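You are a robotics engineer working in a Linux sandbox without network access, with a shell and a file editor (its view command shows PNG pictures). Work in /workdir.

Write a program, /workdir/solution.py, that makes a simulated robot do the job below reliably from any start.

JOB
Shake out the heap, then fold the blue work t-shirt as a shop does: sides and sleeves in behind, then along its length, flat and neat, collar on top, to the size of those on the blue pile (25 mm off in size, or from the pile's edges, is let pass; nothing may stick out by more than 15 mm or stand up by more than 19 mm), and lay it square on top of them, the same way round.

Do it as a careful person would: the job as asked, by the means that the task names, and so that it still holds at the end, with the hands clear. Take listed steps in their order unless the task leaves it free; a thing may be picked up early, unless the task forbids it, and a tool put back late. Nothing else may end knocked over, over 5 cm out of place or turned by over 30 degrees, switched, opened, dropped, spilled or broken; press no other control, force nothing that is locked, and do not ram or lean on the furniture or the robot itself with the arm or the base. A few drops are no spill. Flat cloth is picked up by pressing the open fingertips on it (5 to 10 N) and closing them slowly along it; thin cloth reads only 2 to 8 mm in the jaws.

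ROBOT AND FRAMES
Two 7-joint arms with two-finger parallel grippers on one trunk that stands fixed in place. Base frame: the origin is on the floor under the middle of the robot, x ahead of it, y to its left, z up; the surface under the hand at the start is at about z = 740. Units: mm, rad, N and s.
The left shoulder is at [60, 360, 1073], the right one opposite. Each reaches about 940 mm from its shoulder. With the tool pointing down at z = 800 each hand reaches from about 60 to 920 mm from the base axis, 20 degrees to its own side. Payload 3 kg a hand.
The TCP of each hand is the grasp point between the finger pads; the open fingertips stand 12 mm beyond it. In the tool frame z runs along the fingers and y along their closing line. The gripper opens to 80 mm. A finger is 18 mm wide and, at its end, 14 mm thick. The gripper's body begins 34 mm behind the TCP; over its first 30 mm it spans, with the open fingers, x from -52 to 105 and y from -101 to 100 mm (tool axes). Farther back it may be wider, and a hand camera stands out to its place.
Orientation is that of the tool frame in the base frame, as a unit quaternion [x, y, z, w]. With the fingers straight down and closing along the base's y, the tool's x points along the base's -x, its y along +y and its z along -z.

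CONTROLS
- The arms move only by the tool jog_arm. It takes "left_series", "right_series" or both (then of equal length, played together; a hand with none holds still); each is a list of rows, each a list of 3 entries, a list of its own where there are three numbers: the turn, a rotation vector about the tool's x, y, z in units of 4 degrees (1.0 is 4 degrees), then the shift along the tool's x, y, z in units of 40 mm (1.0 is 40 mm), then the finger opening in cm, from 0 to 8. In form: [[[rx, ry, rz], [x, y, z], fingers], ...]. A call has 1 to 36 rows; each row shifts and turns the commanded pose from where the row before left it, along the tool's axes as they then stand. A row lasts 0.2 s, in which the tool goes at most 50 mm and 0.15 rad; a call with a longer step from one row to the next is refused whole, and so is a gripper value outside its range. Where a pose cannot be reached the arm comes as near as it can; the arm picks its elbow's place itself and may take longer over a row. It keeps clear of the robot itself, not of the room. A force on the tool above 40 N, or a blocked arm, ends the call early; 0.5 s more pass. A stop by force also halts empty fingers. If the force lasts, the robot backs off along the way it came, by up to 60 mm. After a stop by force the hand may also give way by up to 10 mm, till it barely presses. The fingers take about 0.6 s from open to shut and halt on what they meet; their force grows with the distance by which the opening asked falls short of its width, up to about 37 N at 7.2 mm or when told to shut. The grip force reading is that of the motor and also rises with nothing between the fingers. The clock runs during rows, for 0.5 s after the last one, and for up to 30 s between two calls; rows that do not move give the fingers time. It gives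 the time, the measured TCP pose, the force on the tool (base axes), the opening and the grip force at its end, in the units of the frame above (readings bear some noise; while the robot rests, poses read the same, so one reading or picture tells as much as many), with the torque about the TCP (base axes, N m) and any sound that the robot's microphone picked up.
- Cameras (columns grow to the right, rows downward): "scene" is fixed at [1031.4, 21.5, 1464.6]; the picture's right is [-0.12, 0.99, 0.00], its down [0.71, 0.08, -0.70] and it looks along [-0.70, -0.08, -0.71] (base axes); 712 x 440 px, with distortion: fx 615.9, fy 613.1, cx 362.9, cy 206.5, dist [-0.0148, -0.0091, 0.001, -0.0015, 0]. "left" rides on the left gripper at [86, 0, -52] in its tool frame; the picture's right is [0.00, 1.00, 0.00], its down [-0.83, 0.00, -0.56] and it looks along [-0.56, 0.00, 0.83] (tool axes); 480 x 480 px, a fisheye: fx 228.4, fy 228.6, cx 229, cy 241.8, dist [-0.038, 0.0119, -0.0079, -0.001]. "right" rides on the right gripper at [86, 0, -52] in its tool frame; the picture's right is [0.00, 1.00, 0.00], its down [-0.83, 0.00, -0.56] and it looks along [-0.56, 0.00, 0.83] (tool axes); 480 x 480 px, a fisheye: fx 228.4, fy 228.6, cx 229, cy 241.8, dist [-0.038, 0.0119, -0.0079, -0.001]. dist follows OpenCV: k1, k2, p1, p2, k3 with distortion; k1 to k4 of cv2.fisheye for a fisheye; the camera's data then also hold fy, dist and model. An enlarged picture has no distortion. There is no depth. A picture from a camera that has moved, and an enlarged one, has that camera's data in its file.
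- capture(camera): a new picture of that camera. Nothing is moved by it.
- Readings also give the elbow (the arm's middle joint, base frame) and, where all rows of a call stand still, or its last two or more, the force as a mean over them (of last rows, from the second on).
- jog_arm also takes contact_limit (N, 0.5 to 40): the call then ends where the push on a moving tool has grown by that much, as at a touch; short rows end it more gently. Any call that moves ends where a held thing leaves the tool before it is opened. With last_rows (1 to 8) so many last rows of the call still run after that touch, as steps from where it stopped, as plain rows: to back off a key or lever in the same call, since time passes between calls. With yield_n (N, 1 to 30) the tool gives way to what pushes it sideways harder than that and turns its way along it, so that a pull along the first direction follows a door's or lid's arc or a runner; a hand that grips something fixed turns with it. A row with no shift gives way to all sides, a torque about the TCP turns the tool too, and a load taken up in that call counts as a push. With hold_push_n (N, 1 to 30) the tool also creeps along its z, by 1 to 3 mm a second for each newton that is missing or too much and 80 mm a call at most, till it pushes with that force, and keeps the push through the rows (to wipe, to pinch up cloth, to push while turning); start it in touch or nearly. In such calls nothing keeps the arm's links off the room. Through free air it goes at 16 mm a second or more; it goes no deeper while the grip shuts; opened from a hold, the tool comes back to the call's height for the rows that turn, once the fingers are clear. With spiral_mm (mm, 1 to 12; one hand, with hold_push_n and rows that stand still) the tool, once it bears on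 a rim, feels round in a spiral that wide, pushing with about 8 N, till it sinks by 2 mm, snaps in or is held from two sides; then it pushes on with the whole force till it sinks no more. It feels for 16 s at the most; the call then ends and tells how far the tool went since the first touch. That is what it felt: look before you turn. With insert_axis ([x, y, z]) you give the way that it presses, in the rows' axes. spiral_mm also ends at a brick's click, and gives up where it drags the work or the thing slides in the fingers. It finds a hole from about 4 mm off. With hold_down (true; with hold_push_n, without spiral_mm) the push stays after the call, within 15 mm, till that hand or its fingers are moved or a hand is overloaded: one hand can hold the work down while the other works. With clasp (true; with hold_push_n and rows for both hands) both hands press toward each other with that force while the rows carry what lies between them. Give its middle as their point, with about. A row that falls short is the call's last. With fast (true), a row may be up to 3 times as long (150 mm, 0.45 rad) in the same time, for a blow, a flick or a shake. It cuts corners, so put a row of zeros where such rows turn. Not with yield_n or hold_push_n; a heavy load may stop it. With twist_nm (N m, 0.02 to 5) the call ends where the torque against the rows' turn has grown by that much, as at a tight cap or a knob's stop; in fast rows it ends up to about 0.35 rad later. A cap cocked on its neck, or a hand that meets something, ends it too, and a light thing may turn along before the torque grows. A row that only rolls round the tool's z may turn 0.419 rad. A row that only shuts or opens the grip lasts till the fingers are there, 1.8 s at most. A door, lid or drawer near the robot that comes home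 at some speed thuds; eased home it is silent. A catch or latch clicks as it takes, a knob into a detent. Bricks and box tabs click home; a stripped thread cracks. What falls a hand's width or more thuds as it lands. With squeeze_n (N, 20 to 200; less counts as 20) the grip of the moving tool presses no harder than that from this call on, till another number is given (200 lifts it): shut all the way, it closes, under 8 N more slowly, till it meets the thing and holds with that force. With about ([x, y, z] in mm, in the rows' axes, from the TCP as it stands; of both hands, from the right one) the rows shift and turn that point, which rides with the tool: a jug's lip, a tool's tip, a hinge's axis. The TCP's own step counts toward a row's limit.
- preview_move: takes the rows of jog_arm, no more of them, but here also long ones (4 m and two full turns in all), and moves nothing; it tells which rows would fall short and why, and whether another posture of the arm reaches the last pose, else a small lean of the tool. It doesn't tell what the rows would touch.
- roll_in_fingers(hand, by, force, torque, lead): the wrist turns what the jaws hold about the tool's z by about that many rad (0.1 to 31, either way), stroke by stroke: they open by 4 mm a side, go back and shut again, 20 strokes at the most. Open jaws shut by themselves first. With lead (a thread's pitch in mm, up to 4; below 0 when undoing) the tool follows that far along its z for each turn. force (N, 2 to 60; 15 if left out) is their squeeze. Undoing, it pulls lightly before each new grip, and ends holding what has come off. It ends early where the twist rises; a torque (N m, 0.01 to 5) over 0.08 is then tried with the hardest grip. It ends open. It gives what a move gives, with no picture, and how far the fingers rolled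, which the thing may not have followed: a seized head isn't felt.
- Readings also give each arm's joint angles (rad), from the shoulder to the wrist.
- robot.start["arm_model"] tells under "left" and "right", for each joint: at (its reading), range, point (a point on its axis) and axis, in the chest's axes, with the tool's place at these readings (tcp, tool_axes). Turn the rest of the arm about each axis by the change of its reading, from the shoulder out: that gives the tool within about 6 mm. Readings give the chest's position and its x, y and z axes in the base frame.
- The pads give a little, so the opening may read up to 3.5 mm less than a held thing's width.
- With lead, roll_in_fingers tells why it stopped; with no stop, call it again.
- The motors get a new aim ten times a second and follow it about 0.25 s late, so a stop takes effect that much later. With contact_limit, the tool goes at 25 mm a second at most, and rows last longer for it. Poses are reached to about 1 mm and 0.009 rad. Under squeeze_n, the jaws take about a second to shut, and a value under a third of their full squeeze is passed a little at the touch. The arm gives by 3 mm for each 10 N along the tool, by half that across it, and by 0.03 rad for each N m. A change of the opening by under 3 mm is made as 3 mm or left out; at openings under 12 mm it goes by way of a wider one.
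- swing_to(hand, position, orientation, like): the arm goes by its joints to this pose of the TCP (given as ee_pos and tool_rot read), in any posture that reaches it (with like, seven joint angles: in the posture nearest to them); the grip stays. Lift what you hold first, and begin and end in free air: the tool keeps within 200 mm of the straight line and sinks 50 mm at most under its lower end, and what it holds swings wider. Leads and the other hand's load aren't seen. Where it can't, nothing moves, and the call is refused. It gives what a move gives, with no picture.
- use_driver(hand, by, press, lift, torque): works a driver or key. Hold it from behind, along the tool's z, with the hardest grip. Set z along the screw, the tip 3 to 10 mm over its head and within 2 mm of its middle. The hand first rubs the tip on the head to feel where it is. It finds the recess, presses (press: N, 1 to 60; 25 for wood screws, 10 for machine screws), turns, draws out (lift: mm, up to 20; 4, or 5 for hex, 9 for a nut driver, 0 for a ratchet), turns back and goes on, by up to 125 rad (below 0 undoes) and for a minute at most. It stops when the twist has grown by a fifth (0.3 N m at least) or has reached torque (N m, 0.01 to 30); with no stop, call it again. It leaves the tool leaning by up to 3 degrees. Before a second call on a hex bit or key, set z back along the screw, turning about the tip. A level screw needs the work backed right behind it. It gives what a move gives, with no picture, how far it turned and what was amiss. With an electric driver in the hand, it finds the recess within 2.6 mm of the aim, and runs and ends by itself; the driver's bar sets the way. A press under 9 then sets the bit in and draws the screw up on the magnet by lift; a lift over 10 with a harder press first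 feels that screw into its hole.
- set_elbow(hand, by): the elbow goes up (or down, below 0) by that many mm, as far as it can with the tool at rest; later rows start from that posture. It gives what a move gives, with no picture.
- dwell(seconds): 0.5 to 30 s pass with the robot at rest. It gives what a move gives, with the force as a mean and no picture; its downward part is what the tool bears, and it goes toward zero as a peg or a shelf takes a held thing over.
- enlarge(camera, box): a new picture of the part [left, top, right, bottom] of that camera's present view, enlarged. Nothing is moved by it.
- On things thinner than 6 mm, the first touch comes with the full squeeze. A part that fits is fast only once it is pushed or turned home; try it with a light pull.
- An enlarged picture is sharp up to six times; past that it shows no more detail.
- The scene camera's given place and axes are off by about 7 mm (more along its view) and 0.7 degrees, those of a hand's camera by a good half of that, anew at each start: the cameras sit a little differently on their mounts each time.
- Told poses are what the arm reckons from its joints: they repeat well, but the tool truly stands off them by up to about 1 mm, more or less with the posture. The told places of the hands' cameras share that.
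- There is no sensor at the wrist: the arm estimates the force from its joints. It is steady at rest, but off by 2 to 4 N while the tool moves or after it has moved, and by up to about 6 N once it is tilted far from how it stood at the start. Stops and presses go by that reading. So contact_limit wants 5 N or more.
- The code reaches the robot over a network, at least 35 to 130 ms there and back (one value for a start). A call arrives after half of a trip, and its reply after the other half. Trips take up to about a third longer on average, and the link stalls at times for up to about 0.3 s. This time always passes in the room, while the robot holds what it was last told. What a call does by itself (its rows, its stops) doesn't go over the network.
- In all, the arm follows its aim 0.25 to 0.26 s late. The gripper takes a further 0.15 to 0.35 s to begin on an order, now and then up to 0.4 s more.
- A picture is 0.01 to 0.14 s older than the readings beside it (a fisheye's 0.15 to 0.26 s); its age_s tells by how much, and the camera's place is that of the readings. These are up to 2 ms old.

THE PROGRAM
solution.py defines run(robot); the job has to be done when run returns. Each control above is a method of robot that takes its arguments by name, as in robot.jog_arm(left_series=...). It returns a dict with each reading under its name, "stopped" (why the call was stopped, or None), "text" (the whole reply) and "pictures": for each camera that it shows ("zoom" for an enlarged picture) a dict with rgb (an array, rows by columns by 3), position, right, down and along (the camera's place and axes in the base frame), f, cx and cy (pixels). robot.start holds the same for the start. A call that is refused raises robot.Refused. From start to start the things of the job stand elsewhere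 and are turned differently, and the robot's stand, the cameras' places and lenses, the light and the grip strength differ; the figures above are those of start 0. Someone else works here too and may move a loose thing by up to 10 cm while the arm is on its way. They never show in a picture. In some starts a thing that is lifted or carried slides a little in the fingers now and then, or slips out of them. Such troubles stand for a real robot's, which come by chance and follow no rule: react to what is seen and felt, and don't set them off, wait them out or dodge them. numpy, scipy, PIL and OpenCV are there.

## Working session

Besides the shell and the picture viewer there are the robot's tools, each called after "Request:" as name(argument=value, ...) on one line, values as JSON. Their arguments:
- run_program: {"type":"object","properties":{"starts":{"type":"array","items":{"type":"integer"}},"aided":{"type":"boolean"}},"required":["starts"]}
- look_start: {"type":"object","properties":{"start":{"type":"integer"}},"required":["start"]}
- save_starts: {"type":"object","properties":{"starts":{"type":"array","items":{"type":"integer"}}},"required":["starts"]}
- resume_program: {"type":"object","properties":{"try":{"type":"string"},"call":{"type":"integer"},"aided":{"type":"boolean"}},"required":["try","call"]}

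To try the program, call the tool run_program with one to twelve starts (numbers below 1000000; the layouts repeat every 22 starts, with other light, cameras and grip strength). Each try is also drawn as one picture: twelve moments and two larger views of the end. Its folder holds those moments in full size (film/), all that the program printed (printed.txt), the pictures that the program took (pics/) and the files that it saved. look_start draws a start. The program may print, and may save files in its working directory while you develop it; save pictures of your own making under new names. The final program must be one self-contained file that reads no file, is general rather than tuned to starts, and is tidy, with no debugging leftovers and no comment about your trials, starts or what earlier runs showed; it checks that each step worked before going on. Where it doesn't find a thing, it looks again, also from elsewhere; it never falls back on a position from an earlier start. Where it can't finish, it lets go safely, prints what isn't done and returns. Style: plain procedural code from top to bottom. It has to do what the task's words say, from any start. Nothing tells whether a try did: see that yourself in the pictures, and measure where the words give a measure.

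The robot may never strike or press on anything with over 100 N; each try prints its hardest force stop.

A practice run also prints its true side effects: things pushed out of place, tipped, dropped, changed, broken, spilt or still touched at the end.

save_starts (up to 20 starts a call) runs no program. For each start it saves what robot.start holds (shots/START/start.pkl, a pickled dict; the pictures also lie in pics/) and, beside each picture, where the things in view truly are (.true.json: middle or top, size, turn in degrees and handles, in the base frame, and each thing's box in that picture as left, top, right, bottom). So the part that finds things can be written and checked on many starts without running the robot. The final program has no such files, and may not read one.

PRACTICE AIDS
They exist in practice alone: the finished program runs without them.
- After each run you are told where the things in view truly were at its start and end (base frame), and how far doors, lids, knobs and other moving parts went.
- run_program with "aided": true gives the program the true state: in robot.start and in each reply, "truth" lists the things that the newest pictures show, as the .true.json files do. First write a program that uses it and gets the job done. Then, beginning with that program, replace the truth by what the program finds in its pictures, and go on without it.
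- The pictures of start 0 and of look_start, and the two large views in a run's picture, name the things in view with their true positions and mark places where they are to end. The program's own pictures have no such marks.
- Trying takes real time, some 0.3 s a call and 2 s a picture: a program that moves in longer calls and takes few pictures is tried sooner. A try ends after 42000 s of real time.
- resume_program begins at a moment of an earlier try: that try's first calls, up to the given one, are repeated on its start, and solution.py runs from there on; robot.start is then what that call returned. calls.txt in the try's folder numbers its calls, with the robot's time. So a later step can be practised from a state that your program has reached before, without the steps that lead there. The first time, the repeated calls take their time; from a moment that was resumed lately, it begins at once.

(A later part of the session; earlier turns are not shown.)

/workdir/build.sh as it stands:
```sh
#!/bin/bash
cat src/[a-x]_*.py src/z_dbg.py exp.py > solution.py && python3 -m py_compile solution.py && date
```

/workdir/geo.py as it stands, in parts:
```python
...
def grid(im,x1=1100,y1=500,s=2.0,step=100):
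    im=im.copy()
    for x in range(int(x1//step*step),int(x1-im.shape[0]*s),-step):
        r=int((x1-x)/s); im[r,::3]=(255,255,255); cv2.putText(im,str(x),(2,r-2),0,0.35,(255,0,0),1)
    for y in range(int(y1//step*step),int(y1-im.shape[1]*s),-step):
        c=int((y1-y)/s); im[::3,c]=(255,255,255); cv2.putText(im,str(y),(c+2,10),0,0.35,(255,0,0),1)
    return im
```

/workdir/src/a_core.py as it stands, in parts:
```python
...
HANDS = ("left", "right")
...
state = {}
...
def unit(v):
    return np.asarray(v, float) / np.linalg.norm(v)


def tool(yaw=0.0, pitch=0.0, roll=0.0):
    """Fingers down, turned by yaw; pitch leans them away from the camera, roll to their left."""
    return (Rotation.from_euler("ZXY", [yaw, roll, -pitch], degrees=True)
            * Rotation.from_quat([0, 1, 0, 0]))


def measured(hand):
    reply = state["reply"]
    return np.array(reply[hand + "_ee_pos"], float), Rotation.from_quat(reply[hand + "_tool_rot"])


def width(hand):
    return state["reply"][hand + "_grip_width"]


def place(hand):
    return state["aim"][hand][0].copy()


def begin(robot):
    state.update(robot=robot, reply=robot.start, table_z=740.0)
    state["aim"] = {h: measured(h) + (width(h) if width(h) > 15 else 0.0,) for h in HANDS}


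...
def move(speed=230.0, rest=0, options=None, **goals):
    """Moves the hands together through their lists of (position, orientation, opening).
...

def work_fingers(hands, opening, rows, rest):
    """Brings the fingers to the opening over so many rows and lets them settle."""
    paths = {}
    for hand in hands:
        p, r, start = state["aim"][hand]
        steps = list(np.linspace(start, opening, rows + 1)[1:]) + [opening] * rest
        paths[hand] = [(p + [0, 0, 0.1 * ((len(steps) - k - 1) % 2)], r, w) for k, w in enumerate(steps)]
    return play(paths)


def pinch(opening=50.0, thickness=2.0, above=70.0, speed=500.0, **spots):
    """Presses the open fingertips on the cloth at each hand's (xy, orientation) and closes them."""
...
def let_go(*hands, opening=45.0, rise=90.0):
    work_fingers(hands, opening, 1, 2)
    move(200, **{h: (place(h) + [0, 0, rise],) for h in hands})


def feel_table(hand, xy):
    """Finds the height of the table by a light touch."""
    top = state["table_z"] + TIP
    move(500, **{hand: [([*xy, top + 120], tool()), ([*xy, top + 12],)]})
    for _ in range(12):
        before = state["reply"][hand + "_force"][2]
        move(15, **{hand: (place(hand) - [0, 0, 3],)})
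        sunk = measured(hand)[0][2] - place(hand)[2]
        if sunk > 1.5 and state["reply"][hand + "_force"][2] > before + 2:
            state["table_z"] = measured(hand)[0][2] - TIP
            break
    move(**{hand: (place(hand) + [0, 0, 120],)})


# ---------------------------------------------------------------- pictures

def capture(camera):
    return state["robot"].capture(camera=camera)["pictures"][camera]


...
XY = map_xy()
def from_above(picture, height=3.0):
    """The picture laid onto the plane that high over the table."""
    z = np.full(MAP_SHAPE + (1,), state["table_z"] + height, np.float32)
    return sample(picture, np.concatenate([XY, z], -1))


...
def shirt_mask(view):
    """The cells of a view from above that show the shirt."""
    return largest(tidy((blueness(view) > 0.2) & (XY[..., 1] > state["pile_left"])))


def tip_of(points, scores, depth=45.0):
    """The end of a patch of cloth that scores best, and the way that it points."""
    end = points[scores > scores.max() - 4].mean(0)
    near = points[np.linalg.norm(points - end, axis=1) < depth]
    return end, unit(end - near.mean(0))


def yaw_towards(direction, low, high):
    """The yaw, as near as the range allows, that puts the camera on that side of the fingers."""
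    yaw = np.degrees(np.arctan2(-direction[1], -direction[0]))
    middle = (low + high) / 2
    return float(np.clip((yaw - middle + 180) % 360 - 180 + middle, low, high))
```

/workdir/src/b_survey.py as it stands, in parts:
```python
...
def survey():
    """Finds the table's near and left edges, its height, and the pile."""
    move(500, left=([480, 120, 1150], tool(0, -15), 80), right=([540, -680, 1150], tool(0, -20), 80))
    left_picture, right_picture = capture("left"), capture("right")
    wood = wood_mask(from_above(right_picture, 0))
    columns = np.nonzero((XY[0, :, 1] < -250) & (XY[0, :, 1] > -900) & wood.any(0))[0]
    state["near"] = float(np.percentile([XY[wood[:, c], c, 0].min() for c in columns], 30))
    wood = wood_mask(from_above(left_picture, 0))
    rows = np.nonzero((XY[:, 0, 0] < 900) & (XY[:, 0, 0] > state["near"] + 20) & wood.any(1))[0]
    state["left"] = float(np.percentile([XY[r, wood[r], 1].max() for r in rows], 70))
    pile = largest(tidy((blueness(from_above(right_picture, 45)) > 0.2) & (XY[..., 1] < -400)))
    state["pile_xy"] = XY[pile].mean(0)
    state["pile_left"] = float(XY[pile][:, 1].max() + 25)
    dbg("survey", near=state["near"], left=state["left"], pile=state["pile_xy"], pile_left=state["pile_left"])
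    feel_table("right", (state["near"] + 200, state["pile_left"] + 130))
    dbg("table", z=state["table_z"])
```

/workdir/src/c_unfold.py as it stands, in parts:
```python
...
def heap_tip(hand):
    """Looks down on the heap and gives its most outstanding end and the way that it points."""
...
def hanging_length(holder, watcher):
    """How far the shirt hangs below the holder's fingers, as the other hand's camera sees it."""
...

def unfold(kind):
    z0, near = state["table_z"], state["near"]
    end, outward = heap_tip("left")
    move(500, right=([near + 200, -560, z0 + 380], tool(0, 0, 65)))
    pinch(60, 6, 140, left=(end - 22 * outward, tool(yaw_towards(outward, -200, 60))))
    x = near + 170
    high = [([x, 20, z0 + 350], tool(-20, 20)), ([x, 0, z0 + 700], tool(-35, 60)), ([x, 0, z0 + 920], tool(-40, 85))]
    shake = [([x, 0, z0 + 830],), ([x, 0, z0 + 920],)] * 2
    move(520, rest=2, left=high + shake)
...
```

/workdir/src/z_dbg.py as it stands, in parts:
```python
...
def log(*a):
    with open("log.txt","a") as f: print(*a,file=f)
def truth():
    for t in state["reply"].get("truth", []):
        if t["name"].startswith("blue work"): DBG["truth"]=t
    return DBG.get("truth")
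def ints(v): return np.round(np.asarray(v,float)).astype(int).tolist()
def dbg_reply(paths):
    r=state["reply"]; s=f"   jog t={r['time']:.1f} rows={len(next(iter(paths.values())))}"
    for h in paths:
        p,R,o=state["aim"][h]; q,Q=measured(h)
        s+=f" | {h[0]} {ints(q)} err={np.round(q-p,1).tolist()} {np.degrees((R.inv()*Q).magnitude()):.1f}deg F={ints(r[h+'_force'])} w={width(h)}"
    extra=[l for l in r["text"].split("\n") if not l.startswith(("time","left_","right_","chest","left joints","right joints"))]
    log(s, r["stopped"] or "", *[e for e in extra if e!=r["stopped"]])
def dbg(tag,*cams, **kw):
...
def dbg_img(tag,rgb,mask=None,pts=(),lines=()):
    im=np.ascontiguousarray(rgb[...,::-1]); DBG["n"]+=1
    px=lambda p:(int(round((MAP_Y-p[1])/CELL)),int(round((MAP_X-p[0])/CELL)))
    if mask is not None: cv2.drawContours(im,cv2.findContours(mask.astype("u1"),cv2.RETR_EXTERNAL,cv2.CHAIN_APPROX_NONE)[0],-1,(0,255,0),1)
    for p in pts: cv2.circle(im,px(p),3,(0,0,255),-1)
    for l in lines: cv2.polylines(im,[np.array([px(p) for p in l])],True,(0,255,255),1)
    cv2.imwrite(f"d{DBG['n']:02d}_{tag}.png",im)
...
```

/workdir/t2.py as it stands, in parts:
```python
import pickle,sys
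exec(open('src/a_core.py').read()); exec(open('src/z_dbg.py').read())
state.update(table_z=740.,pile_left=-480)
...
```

```bash
cd /workdir && python3 - <<'E'
import cv2,numpy as np,pickle
ims=[cv2.imread(f'runs/007_start{k}/d09_third.png')[120:480,60:560] for k in (0,1,2,3,5,6)]
cv2.imwrite('m.png',np.vstack([np.hstack(ims[:3]),np.hstack(ims[3:])]))
s=pickle.load(open('shots/0/start.pkl','rb'))
for j in s['arm_model']['left']['joints'] if 'joints' in s['arm_model']['left'] else s['arm_model']['left'].items(): print(j)
E
cat kin.py | head -70; grep -h "third\]" runs/007_start[0-3]/log.txt | cut -c1-250; grep -h -m2 "joint 1" runs/007_start[13]/log.txt | cut -c1-420
```

```text
('at', [0.19042, -0.02513, 0.10332, 2.12773, 0.00262, 1.03952, 0.29322])
('range', [[-2.86234, 2.86234], [-1.72788, 1.72788], [-2.86234, 2.86234], [0.10472, 3.03687], [-2.86234, 2.86234], [-0.57596, 3.12414], [-3.64774, 2.07694]])
('point', [[60.0, 360.0, 0.0], [60.0, 360.0, 0.0], [52.2, 361.5, 315.9], [131.1, 337.6, 318.0], [488.0, 230.0, 194.3], [488.0, 230.0, 194.3], [572.2, 204.7, 87.2]])
('axis', [[0.0, 0.0, -1.0], [0.1893, 0.9819, 0.0], [0.0247, -0.0048, -0.9997], [0.2896, 0.9572, 0.0026], [-0.8253, 0.2483, 0.5072], [0.2883, 0.9575, 0.0003], [0.0006, -0.0005, 1.0]])
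('slides', [False, False, False, False, False, False, False])
('tcp', [572.2, 204.7, -12.8])
('tool_axes', [[-1.0, -0.0008, 0.0006], [-0.0008, 1.0, 0.0005], [-0.0006, 0.0005, -1.0]])
import pickle, numpy as np
from scipy.spatial.transform import Rotation as Rot
from lib0 import down
ST=pickle.load(open('/workdir/shots/0/start.pkl','rb')); AM=ST['arm_model']
def rod(a,t):
    K=np.array([[0,-a[2],a[1]],[a[2],0,-a[0]],[-a[1],a[0],0]]); return np.eye(3)+np.sin(t)*K+(1-np.cos(t))*K@K
def fk(h,q):
    m=AM[h]; R=np.eye(3); t=np.array([0,0,1073.]); pts=[];axs=[]
    for a,p,d in zip(np.array(m['axis']),np.array(m['point']),np.asarray(q)-m['at']):
        a=a/np.linalg.norm(a)
        pts.append(R@p+t); axs.append(R@a); Q=rod(a,d); t=t+R@(p-Q@p); R=R@Q
    return R@m['tcp']+t, R@np.array(m['tool_axes']).T, np.array(pts), np.array(axs)
def ik(h,p,R,q,it=40):
    q=np.array(q,float); rng=np.array(AM[h]['range']); R=R.as_matrix(); q0=np.array([0.1,0,0.1,2,0,1.1,0.2])
    for i in range(it):
        t,Q,pts,axs=fk(h,q)
        e=np.r_[(np.asarray(p)-t)/300,Rot.from_matrix(R@Q.T).as_rotvec()]
        if np.abs(e).max()<1e-3 and i>2: break
        J=np.vstack([np.cross(axs,t-pts).T/300,axs.T])
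        free=np.ones(7)
        for _ in range(2):
            Jf=J*free; Ji=Jf.T@np.linalg.inv(Jf@Jf.T+1e-3*np.eye(6))
            mid=rng.mean(1); g=-0.05*((q-mid)/(rng[:,1]-mid))**5
            dq=Ji@e+(np.eye(7)-Ji@Jf)@(g*free)
            free=free*~(((q<=rng[:,0])&(dq<0))|((q>=rng[:,1])&(dq>0)))
        q=np.clip(q+dq*min(1,0.3/np.abs(dq).max()),rng[:,0],rng[:,1])
    return q,np.linalg.norm(e[:3])*300,np.degrees(np.linalg.norm(e[3:]))
def track(h,goals,q=None,verbose=True):
    from lib0 import line
    q=np.array(AM[h]['at']) if q is None else q; out=[]
    for p,R in goals:
        t,Q,_,_=fk(h,q); Q=Rot.from_matrix(Q); worst=0
        n=int(max(np.linalg.norm(t-p)/80,(Q.inv()*R).magnitude()/0.25))+1
        for a,b,_ in line(t,Q,p,R,0,n):
            q,e,r=ik(h,a,b,q,15); worst=max(worst,e+3*r)
        q,e,r=ik(h,p,R,q)
        out.append((e,r,worst))
        if verbose: print(h,np.round(p),'err',round(e,1),round(r,1),'worst',round(worst),np.round(q,2),'elbow',np.round(fk(h,q)[2][3]))
    return q,out
[third] t=60.0 wall=780 end=[481.239990234375, -191.13999938964844] out=[-0.95, -0.3] own [[776, -345, 952], [685, -176, 742], [821, 130, 805], [486, -169, 741]] neck [671, 149, 742] top 990.0 open 0.39
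[third] t=53.9 wall=677 end=[327.3800048828125, -147.8800048828125] out=[-0.95, -0.31] own [[628, -391, 944], [540, -143, 742], [684, 149, 801], [336, -131, 741]] neck [527, 187, 740] top 993.0 open 0.42
[third] t=53.6 wall=686 end=[467.42999267578125, -226.7100067138672] out=[-0.94, -0.35] own [[727, -328, 961], [599, -135, 742], [763, 197, 752], [473, -203, 741]] neck [657, 114, 742] top 985.0 open 0.36
[third] t=55.9 wall=737 end=[413.3699951171875, -215.5800018310547] out=[-0.94, -0.35] own [[660, -340, 946], [550, -146, 742], [705, 227, 750], [417, -198, 741]] neck [598, 124, 742] top 998.0 open 0.37
   jog t=56.0 rows=4 | l [349, -114, 908] err=[3.0, 28.2, 130.8] 7.8deg F=[0, 1, -1] w=50.5  left hand out of reach, approached as far as the arm can: row 2 (row 2: joint 1 at its end (1 is at the shoulder); short by 12.0 mm and 0.017 rad)
   jog t=57.0 rows=14 | l [349, -113, 896] err=[2.4, 29.1, 144.5] 0.0deg F=[2, 0, -4] w=50.5  left hand out of reach, approached as far as the arm can: row 2 (row 2: joint 1 at its end (1 is at the shoulder); short by 12.0 mm and 0.0 rad)
   jog t=57.6 rows=4 | l [407, -114, 972] err=[-24.8, 94.8, 195.1] 15.6deg F=[1, 1, -3] w=49.6  left hand out of reach, approached as far as the arm can: row 1 (row 1: joint 1 at its end (1 is at the shoulder); short by 5.0 mm and 0.0 rad)
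   jog t=58.4 rows=21 | l [407, -114, 971] err=[-24.8, 94.8, 219.3] 0.2deg F=[0, 1, -2] w=49.6  left hand out of reach, approached as far as the arm can: row 1 (row 1: joint 1 at its end (1 is at the shoulder); short by 11.0 mm and 0.0 rad)
```

View /workdir/m.png

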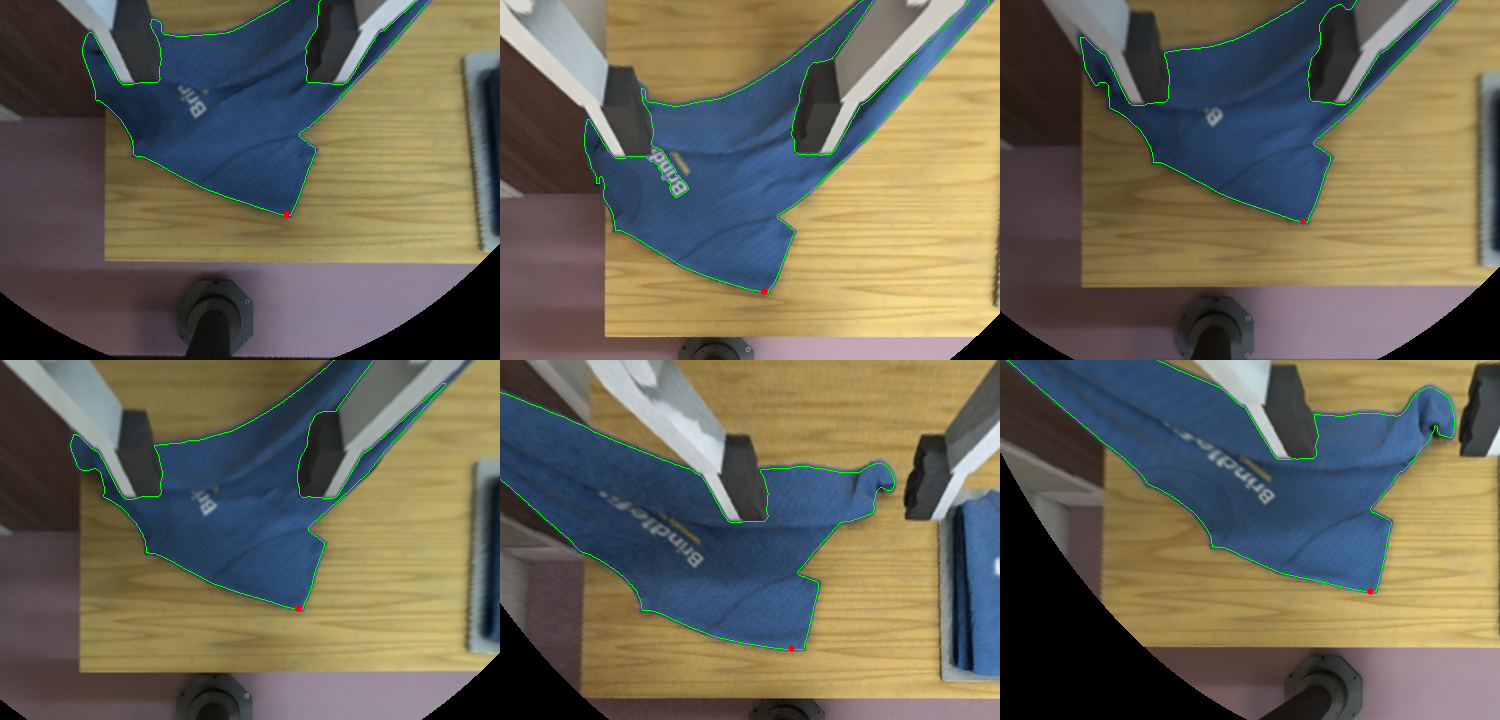

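```bash
cd /workdir && python3 - <<'E'
import re
s=open('src/z_dbg.py').read()
s=s.replace('''w={width(h)}"''','''w={width(h)} q={np.round(r[h+'_joint angles'][:4],1).tolist()}"''')
s=s.replace('''"left joints","right joints"))]''','''"left joints","right joints","stops so far","force stops"))]''')
open('src/z_dbg.py','w').write(s)
s=open('src/a_core.py').read()
s=s.replace('''def work_fingers(''','''def swing(hand, position, orientation, opening=None):
    """Brings a free hand to a pose, with the arm untwisted."""
    angles = state["reply"][hand + "_joint angles"]
    if abs(angles[0] - angles[2]) > 1.8:
        side = 360 if hand == "left" else -360
        turn = -np.arctan2(position[1] - side, position[0] - 60)
        try:
            state["reply"] = state["robot"].swing_to(
                hand=hand, position=[float(c) for c in position], orientation=orientation.as_quat().tolist(),
                like=[0.6 * turn, 0.2, 0.4 * turn, 2.0, 0.0, 1.1, angles[6]])
            state["aim"][hand] = measured(hand) + state["aim"][hand][2:]
            dbg_reply({hand: []})
        except state["robot"].Refused as refusal:
            dbg("swing refused " + str(refusal))
    return move(500, **{hand: (position, orientation, opening)})


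def work_fingers(''')
i=s.index('def feel_table'); j=s.index('# ---------------------------------------------------------------- pictures')
s=s[:i]+s[j:]
open('src/a_core.py','w').write(s)
s=open('src/b_survey.py').read()
s=s[:s.index('    feel_table')]
open('src/b_survey.py','w').write(s)
s=open('src/c_unfold.py').read()
s=s[:s.index('def unfold(kind)')]
s+='''def outline(mask):
    """The rim of a patch as points on the table, in order."""
    rim = max(cv2.findContours(mask.astype(np.uint8), cv2.RETR_EXTERNAL, cv2.CHAIN_APPROX_NONE)[0], key=len)[:, 0]
    return XY[rim[:, 1], rim[:, 0]].astype(float)


def turned(v, degrees):
    c, s = np.cos(np.radians(degrees)), np.sin(np.radians(degrees))
    return np.asarray(v) @ np.array([[c, s], [-s, c]])


def diagonal(y_right):
    z0, near = state["table_z"], state["near"]
    end, outward = heap_tip("left")
    move(500, right=([near + 200, -560, z0 + 380], tool(0, 0, 65)))
    pinch(60, 6, 140, left=(end - 22 * outward, tool(yaw_towards(outward, -200, 60))))
    x = max(near + 170, 480)
    high = [([x, 20, z0 + 350], tool(-20, 20)), ([x, 0, z0 + 700], tool(-35, 60)), ([x, 0, z0 + 920], tool(-40, 85))]
    shake = [([x, 0, z0 + 830],), ([x, 0, z0 + 920],)] * 2
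    move(520, rest=2, left=high + shake)
    length = hanging_length("left", "right")
    dbg("hang", length=length)
    y = min(state["left"] - 260, -90)
    move(350, left=[([x, y - 60, z0 + length + 10], tool(-45, 75)), ([x, y + 260, z0 + length - 200], tool(-30, 50))],
         right=[(None,), ([x + 10, y - 130, z0 + 260], tool(60, -15))])
    view = from_above(capture("right"), 5)
    mask = shirt_mask(view)
    points = XY[mask]
    end, outward = tip_of(points, -points[:, 1])
    dbg_img("tail", view, mask, [end]); dbg("tail", end=end, out=outward)
    pinch(55, 4, right=(end - 20 * outward, tool(yaw_towards(outward, 30, 150))))
    span = length - 45
    z = z0 + 560
    x = max(near + 90, 410)
    move(450, rest=2, right=[([x + 60, place("right")[1] - 80, z0 + 300], tool(90)), ([x, y_right, z], tool(90, 30))],
         left=[([x + 60, y_right + span - 150, z], tool(-60, 30)), ([x, y_right + span, z], tool(-90, 30))])
    move(350, right=[([x, y_right, z0 + 480],), ([x + 300, y_right, z0 + 230],)],
         left=[([x, y_right + span, z0 + 480],), ([x + 300, y_right + span, z0 + 230],)])
    return x
'''
open('src/c_unfold.py','w').write(s)
E
cat > exp.py <<'E'
def look_both(tag, yc, x=450):
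    z0=state["table_z"]
    swing("left",[x, yc + 170, z0 + 450], tool(0, -15), 80); swing("right",[x, yc - 170, z0 + 450], tool(0, -15), 80)
    dbg(tag)
    out={}
    for h in HANDS:
        p=capture(h); view = from_above(p); m=shirt_mask(view); dbg_img(tag+"_" + h, view, m); out[h]=(view,m)
    return out

def tauten(limit=4.0, steps=9):
    for k in range(steps):
        r=state["reply"]; pull=(r["right_force"][1]-r["left_force"][1])/2
        log("   span",round(place("left")[1]-place("right")[1]),"pull",round(pull,1))
        if k==0: base=pull
        if pull-base>limit: break
        move(60,left=(place("left")+[0,5,0],),right=(place("right")-[0,5,0],))
    return place("left")[1]-place("right")[1]

def run(robot):
    begin(robot)
    c=ints(truth()["centre"][:2])
    kind={649:"away",585:"away",613:"toward",607:"toward",536:"ss",496:"ss"}[c[0]]
    survey()
    z0,near,left=state["table_z"],state["near"],min(state["left"],state["pile_left"]+810)
    y_right=state["pile_left"]+60 if kind=="ss" else min(-370,left-600)
    x=diagonal(y_right)
    if kind=="ss":
        move(400, right=([x + 330, y_right + 80, z0 + 60], tool(60)))
        work_fingers(["right"], 60, 1, 2)
        move(500,right=(place("right")+[0,0,150],)); swing("right",[x + 20, y_right + 150, z0 + 300], tool(0, -10))
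        view = from_above(capture("right"), 4); mask = shirt_mask(view); points = XY[mask]
        end, outward = tip_of(points, -points[:, 0])
        pinch(50, 3, right=(end - 20 * outward, tool(yaw_towards(outward, -60, 60))))
        yc=(left+state["pile_left"])/2; x=720
        move(450, rest=2, left=[([600, yc + 330, z0 + 500], tool(-90, 0)), ([x, yc + 325, z0 + 580], tool(-70, 10, 45))],
             right=[([550, yc - 200, z0 + 400], tool(45, 0)), ([x, yc - 325, z0 + 580], tool(70, 10, -45))])
        move(250, left=([max(near + 20,300), yc + 325, z0 + 20], tool(-90)), right=([max(near + 20,300), yc - 325, z0 + 20], tool(90)))
        let_go("left","right")
        v=look_both("ss",yc,520)
        spots={}
        for h,s in (("left",1),("right",-1)):
            pts=XY[v[h][1]]; e,o=tip_of(pts,pts[:,0]+0.6*s*pts[:,1]); spots[h]=(e-20*o,tool(-90*s))
        pinch(50,2,**spots)
        move(450,left=[([700,yc+200,z0+400],),([700,yc+190,z0+680],tool(-80,0,50))],right=[([700,yc-200,z0+400],),([700,yc-190,z0+680],tool(80,0,-50))])
        s=tauten()/2-6
        move(600,rest=2,**{h:[([700,yc+k*s,z0+760],),([700,yc+k*s,z0+660],)]*2 for h,k in (("left",1),("right",-1))})
        dbg("hemhold","scene")
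        move(300,**{h:[([830,yc+k*s,z0+640],tool(-70*k,0,75*k))] for h,k in (("left",1),("right",-1))})
        move(250,**{h:[([560,yc+k*s,z0+330],tool(-90*k,0,20*k)),([near+10,yc+k*s,z0+20],tool(-90*k,0,-10*k))] for h,k in (("left",1),("right",-1))})
        let_go("left","right")
        look_both("flat",yc,470); look_both("flat2",yc,720)
        return
    move(400, left=([x + 330, place("left")[1]-50, z0 + 70], tool(-60)))
    work_fingers(["left"], 60, 1, 2)
    move(500,left=(place("left")+[0,0,150],)); swing("left",[x + 60, y_right + 350, z0 + 300], tool(0, -10))
    view = from_above(capture("left"), 4); mask = shirt_mask(view); points = XY[mask]
    end, outward = tip_of(points, -points[:, 0]-0.3*points[:,1])
    rim=outline(mask); d=np.linalg.norm(rim-end,axis=1)
    def at(r):
        c=rim[(abs(d-r)<3)&(rim[:,1]>end[1]+r/2)]; return c[np.argmin(c[:,0])]
    along=unit(at(290)-at(220)); up=turned(along,90-14)
    spot=at(268)-18*up
    dbg_img("third", view, mask, [end,spot,spot+60*up]); dbg("third", end=end, spot=spot, up=up)
    pinch(50,2,left=(spot,tool(yaw_towards(up,-100,20))))
    yl=left-50; yr=yl-530; x=max(near+30,420) if kind=="away" else 600
    move(450,left=[([x+50,yl-80,z0+350],tool(-70)),([x,yl,z0+620],tool(-90,20,20))],right=[([x+100,yr,z0+400],tool(90,15)),([x,yr,z0+620],tool(90,20,-20))])
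    s=tauten()-8; yr=place("left")[1]-s; yl=place("left")[1]
    move(600, rest=2, left=[([x, yl, z0 + 700],), ([x, yl, z0 + 600],)] * 2, right=[([x, yr, z0 + 700],), ([x, yr, z0 + 600],)] * 2)
    dbg("spread","scene")
    if kind=="toward":
        x=min(near+540,840)
        move(300,left=([x,yl,z0+540],tool(-90,0,70)),right=([x-20,yr,z0+560],tool(90,0,-70)))
        move(250,left=[([(x+near+90)/2,yl,z0+270],tool(-90,0,20)),([near+80,yl,z0+20],tool(-90))],right=[([(x+near)/2,yr,z0+290],tool(90,0,-20)),([near+10,yr,z0+20],tool(90))])
        dbg("laid","scene"); let_go("left","right"); look_both("flat",yl-280,520)
        return
    X=min(near+530,830)
    x=max(X-560,300)
    move(300,left=([x,yl,z0+540],tool(-90,20,-10)),right=([x+30,yr,z0+560],tool(90,20,10)))
    move(250,left=[([X,yl,z0+20],tool(-90,0,15))]*3,right=[([X+65,yr,z0+30],tool(90,0,-20)),([X,yr,z0+75],tool(90,0,-10)),([X-60,yr+5,z0+22],tool(90))])
    dbg("laid","scene"); let_go("left","right",opening=30)
    v=look_both("flat",yl-280,X-250)
    pts=XY[v["left"][1]]; e1,o1=tip_of(pts,-pts[:,0]+0.2*pts[:,1])
    pts=XY[v["right"][1]]; e2,o2=tip_of(pts,-pts[:,0]-pts[:,1])
    a=e1+[25,-35]; a[0]=max(a[0],near+28); b=e2+[16,14]; F=X-280
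    dbg("side2",a=a,b=b,F=F)
    pinch(50,2,left=(a,tool(-90)),right=(b,tool(90)))
    goals={}
    for h,p in (("left",a),("right",b)):
        r=F-p[0]+8
        goals[h]=[([F-r*0.55,p[1],z0+12+r*0.6],),([F,p[1],z0+12+r*0.9],),([F+r*0.6,p[1],z0+16+r*0.55],),([F+r-12,p[1],z0+26],)]
    move(220,**goals)
    let_go("left","right",opening=30)
    look_both("strip",yl-280,X-150)
E
./build.sh; cat t3.py | head -30
```

```text
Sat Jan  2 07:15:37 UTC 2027
import os; exec(open('solution.py').read()); from fake import Fake
os.makedirs('/tmp/x',exist_ok=True); os.chdir('/tmp/x')
for near,left,pl in ((385,195,-530),(350,70,-660),(265,230,-500)):
  for kind in ("away","toward","ss"):
    print(near,left,kind); begin(Fake()); state.update(near=near,left=left,pile_left=pl)
    tips=iter([(vec(near+110,left-150),vec(-.94,.34)),(vec(near+170,min(left-260,-90)),vec(0,-1)),(vec(near+130,(-100 if kind!='ss' else pl+330)),vec(-1,0))])
    tip_of=lambda *a: next(tips); heap_tip=lambda h: next(tips); hanging_length=lambda *a:770
    unfold(kind); print('  time',state['reply']['time'])
```

Request:
run_program(starts=[0,3,2,6,1,5], aided=true)

```text
start 0: the program ran to its end; ended at 104 s after 63 calls; force stops 1, the hardest at 52 N; side effects: none; picture: runs/009_start0/film.png
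truly, at the start (base frame, mm): blue work t-shirt middle [649.0, -9.0, 784.0], its own corners (two of the hem, then the upper outer ends) [[631.0, 84.0, 744.0], [669.0, -18.0, 742.0], [513.0, 58.0, 752.0], [702.0, 65.0, 741.0]], the middle of its top edge [628.0, -123.0, 744.0], 12% lying open
truly, at the end (base frame, mm): blue work t-shirt middle [690.0, -141.0, 750.0], its own corners (two of the hem, then the upper outer ends) [[794.0, -397.0, 756.0], [550.0, -470.0, 752.0], [503.0, 22.0, 741.0], [677.0, -32.0, 749.0]], the middle of its top edge [728.0, 161.0, 742.0], 55% lying open

start 3: the program ran to its end; ended at 119 s after 63 calls; force stops 0; side effects: none; picture: runs/009_start3/film.png
truly, at the start (base frame, mm): blue work t-shirt middle [585.0, 31.0, 784.0], its own corners (two of the hem, then the upper outer ends) [[567.0, 124.0, 744.0], [605.0, 22.0, 742.0], [449.0, 98.0, 752.0], [638.0, 105.0, 741.0]], the middle of its top edge [564.0, -83.0, 744.0], 12% lying open
truly, at the end (base frame, mm): blue work t-shirt middle [687.0, -57.0, 748.0], its own corners (two of the hem, then the upper outer ends) [[744.0, -341.0, 757.0], [492.0, -391.0, 749.0], [675.0, 120.0, 769.0], [654.0, 57.0, 745.0]], the middle of its top edge [704.0, 244.0, 731.0], 54% lying open

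start 2: the program ran to its end; ended at 93 s after 48 calls; force stops 0; side effects: none; picture: runs/009_start2/film.png
truly, at the start (base frame, mm): blue work t-shirt middle [613.0, 98.0, 784.0], its own corners (two of the hem, then the upper outer ends) [[568.0, 182.0, 744.0], [635.0, 96.0, 742.0], [463.0, 120.0, 752.0], [641.0, 185.0, 741.0]], the middle of its top edge [629.0, -17.0, 744.0], 12% lying open
truly, at the end (base frame, mm): blue work t-shirt middle [542.0, -79.0, 748.0], its own corners (two of the hem, then the upper outer ends) [[389.0, -323.0, 742.0], [656.0, -318.0, 741.0], [831.0, 105.0, 747.0], [489.0, 2.0, 741.0]], the middle of its top edge [497.0, 215.0, 743.0], 66% lying open

start 6: the program ran to its end; ended at 71 s after 49 calls; force stops 0; side effects: none; picture: runs/009_start6/film.png
truly, at the start (base frame, mm): blue work t-shirt middle [607.0, -18.0, 784.0], its own corners (two of the hem, then the upper outer ends) [[615.0, 77.0, 744.0], [624.0, -32.0, 742.0], [494.0, 84.0, 752.0], [678.0, 39.0, 741.0]], the middle of its top edge [556.0, -122.0, 744.0], 12% lying open
truly, at the end (base frame, mm): blue work t-shirt middle [522.0, -106.0, 748.0], its own corners (two of the hem, then the upper outer ends) [[407.0, -391.0, 742.0], [590.0, -356.0, 741.0], [832.0, 87.0, 745.0], [508.0, -8.0, 741.0]], the middle of its top edge [498.0, 183.0, 742.0], 63% lying open

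start 1: the program ran to its end; ended at 120 s after 72 calls; force stops 1, the hardest at 218 N; side effects: none; picture: runs/009_start1/film.png
truly, at the start (base frame, mm): blue work t-shirt middle [536.0, 62.0, 784.0], its own corners (two of the hem, then the upper outer ends) [[516.0, 155.0, 744.0], [557.0, 54.0, 742.0], [398.0, 125.0, 752.0], [588.0, 139.0, 741.0]], the middle of its top edge [519.0, -52.0, 744.0], 12% lying open
truly, at the end (base frame, mm): blue work t-shirt middle [530.0, -215.0, 742.0], its own corners (two of the hem, then the upper outer ends) [[193.0, -391.0, 667.0], [208.0, 28.0, 712.0], [712.0, 85.0, 752.0], [718.0, -466.0, 757.0]], the middle of its top edge [827.0, -229.0, 743.0], 82% lying open

start 5: the program ran to its end; ended at 139 s after 75 calls; force stops 1, the hardest at 235 N; side effects: none; picture: runs/009_start5/film.png
truly, at the start (base frame, mm): blue work t-shirt middle [496.0, 8.0, 784.0], its own corners (two of the hem, then the upper outer ends) [[475.0, 101.0, 744.0], [517.0, 0.0, 742.0], [358.0, 71.0, 752.0], [547.0, 84.0, 741.0]], the middle of its top edge [479.0, -106.0, 744.0], 12% lying open
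truly, at the end (base frame, mm): blue work t-shirt middle [563.0, -87.0, 748.0], its own corners (two of the hem, then the upper outer ends) [[303.0, -303.0, 759.0], [331.0, 140.0, 748.0], [751.0, 172.0, 754.0], [729.0, -343.0, 748.0]], the middle of its top edge [846.0, -75.0, 742.0], 76% lying open
```

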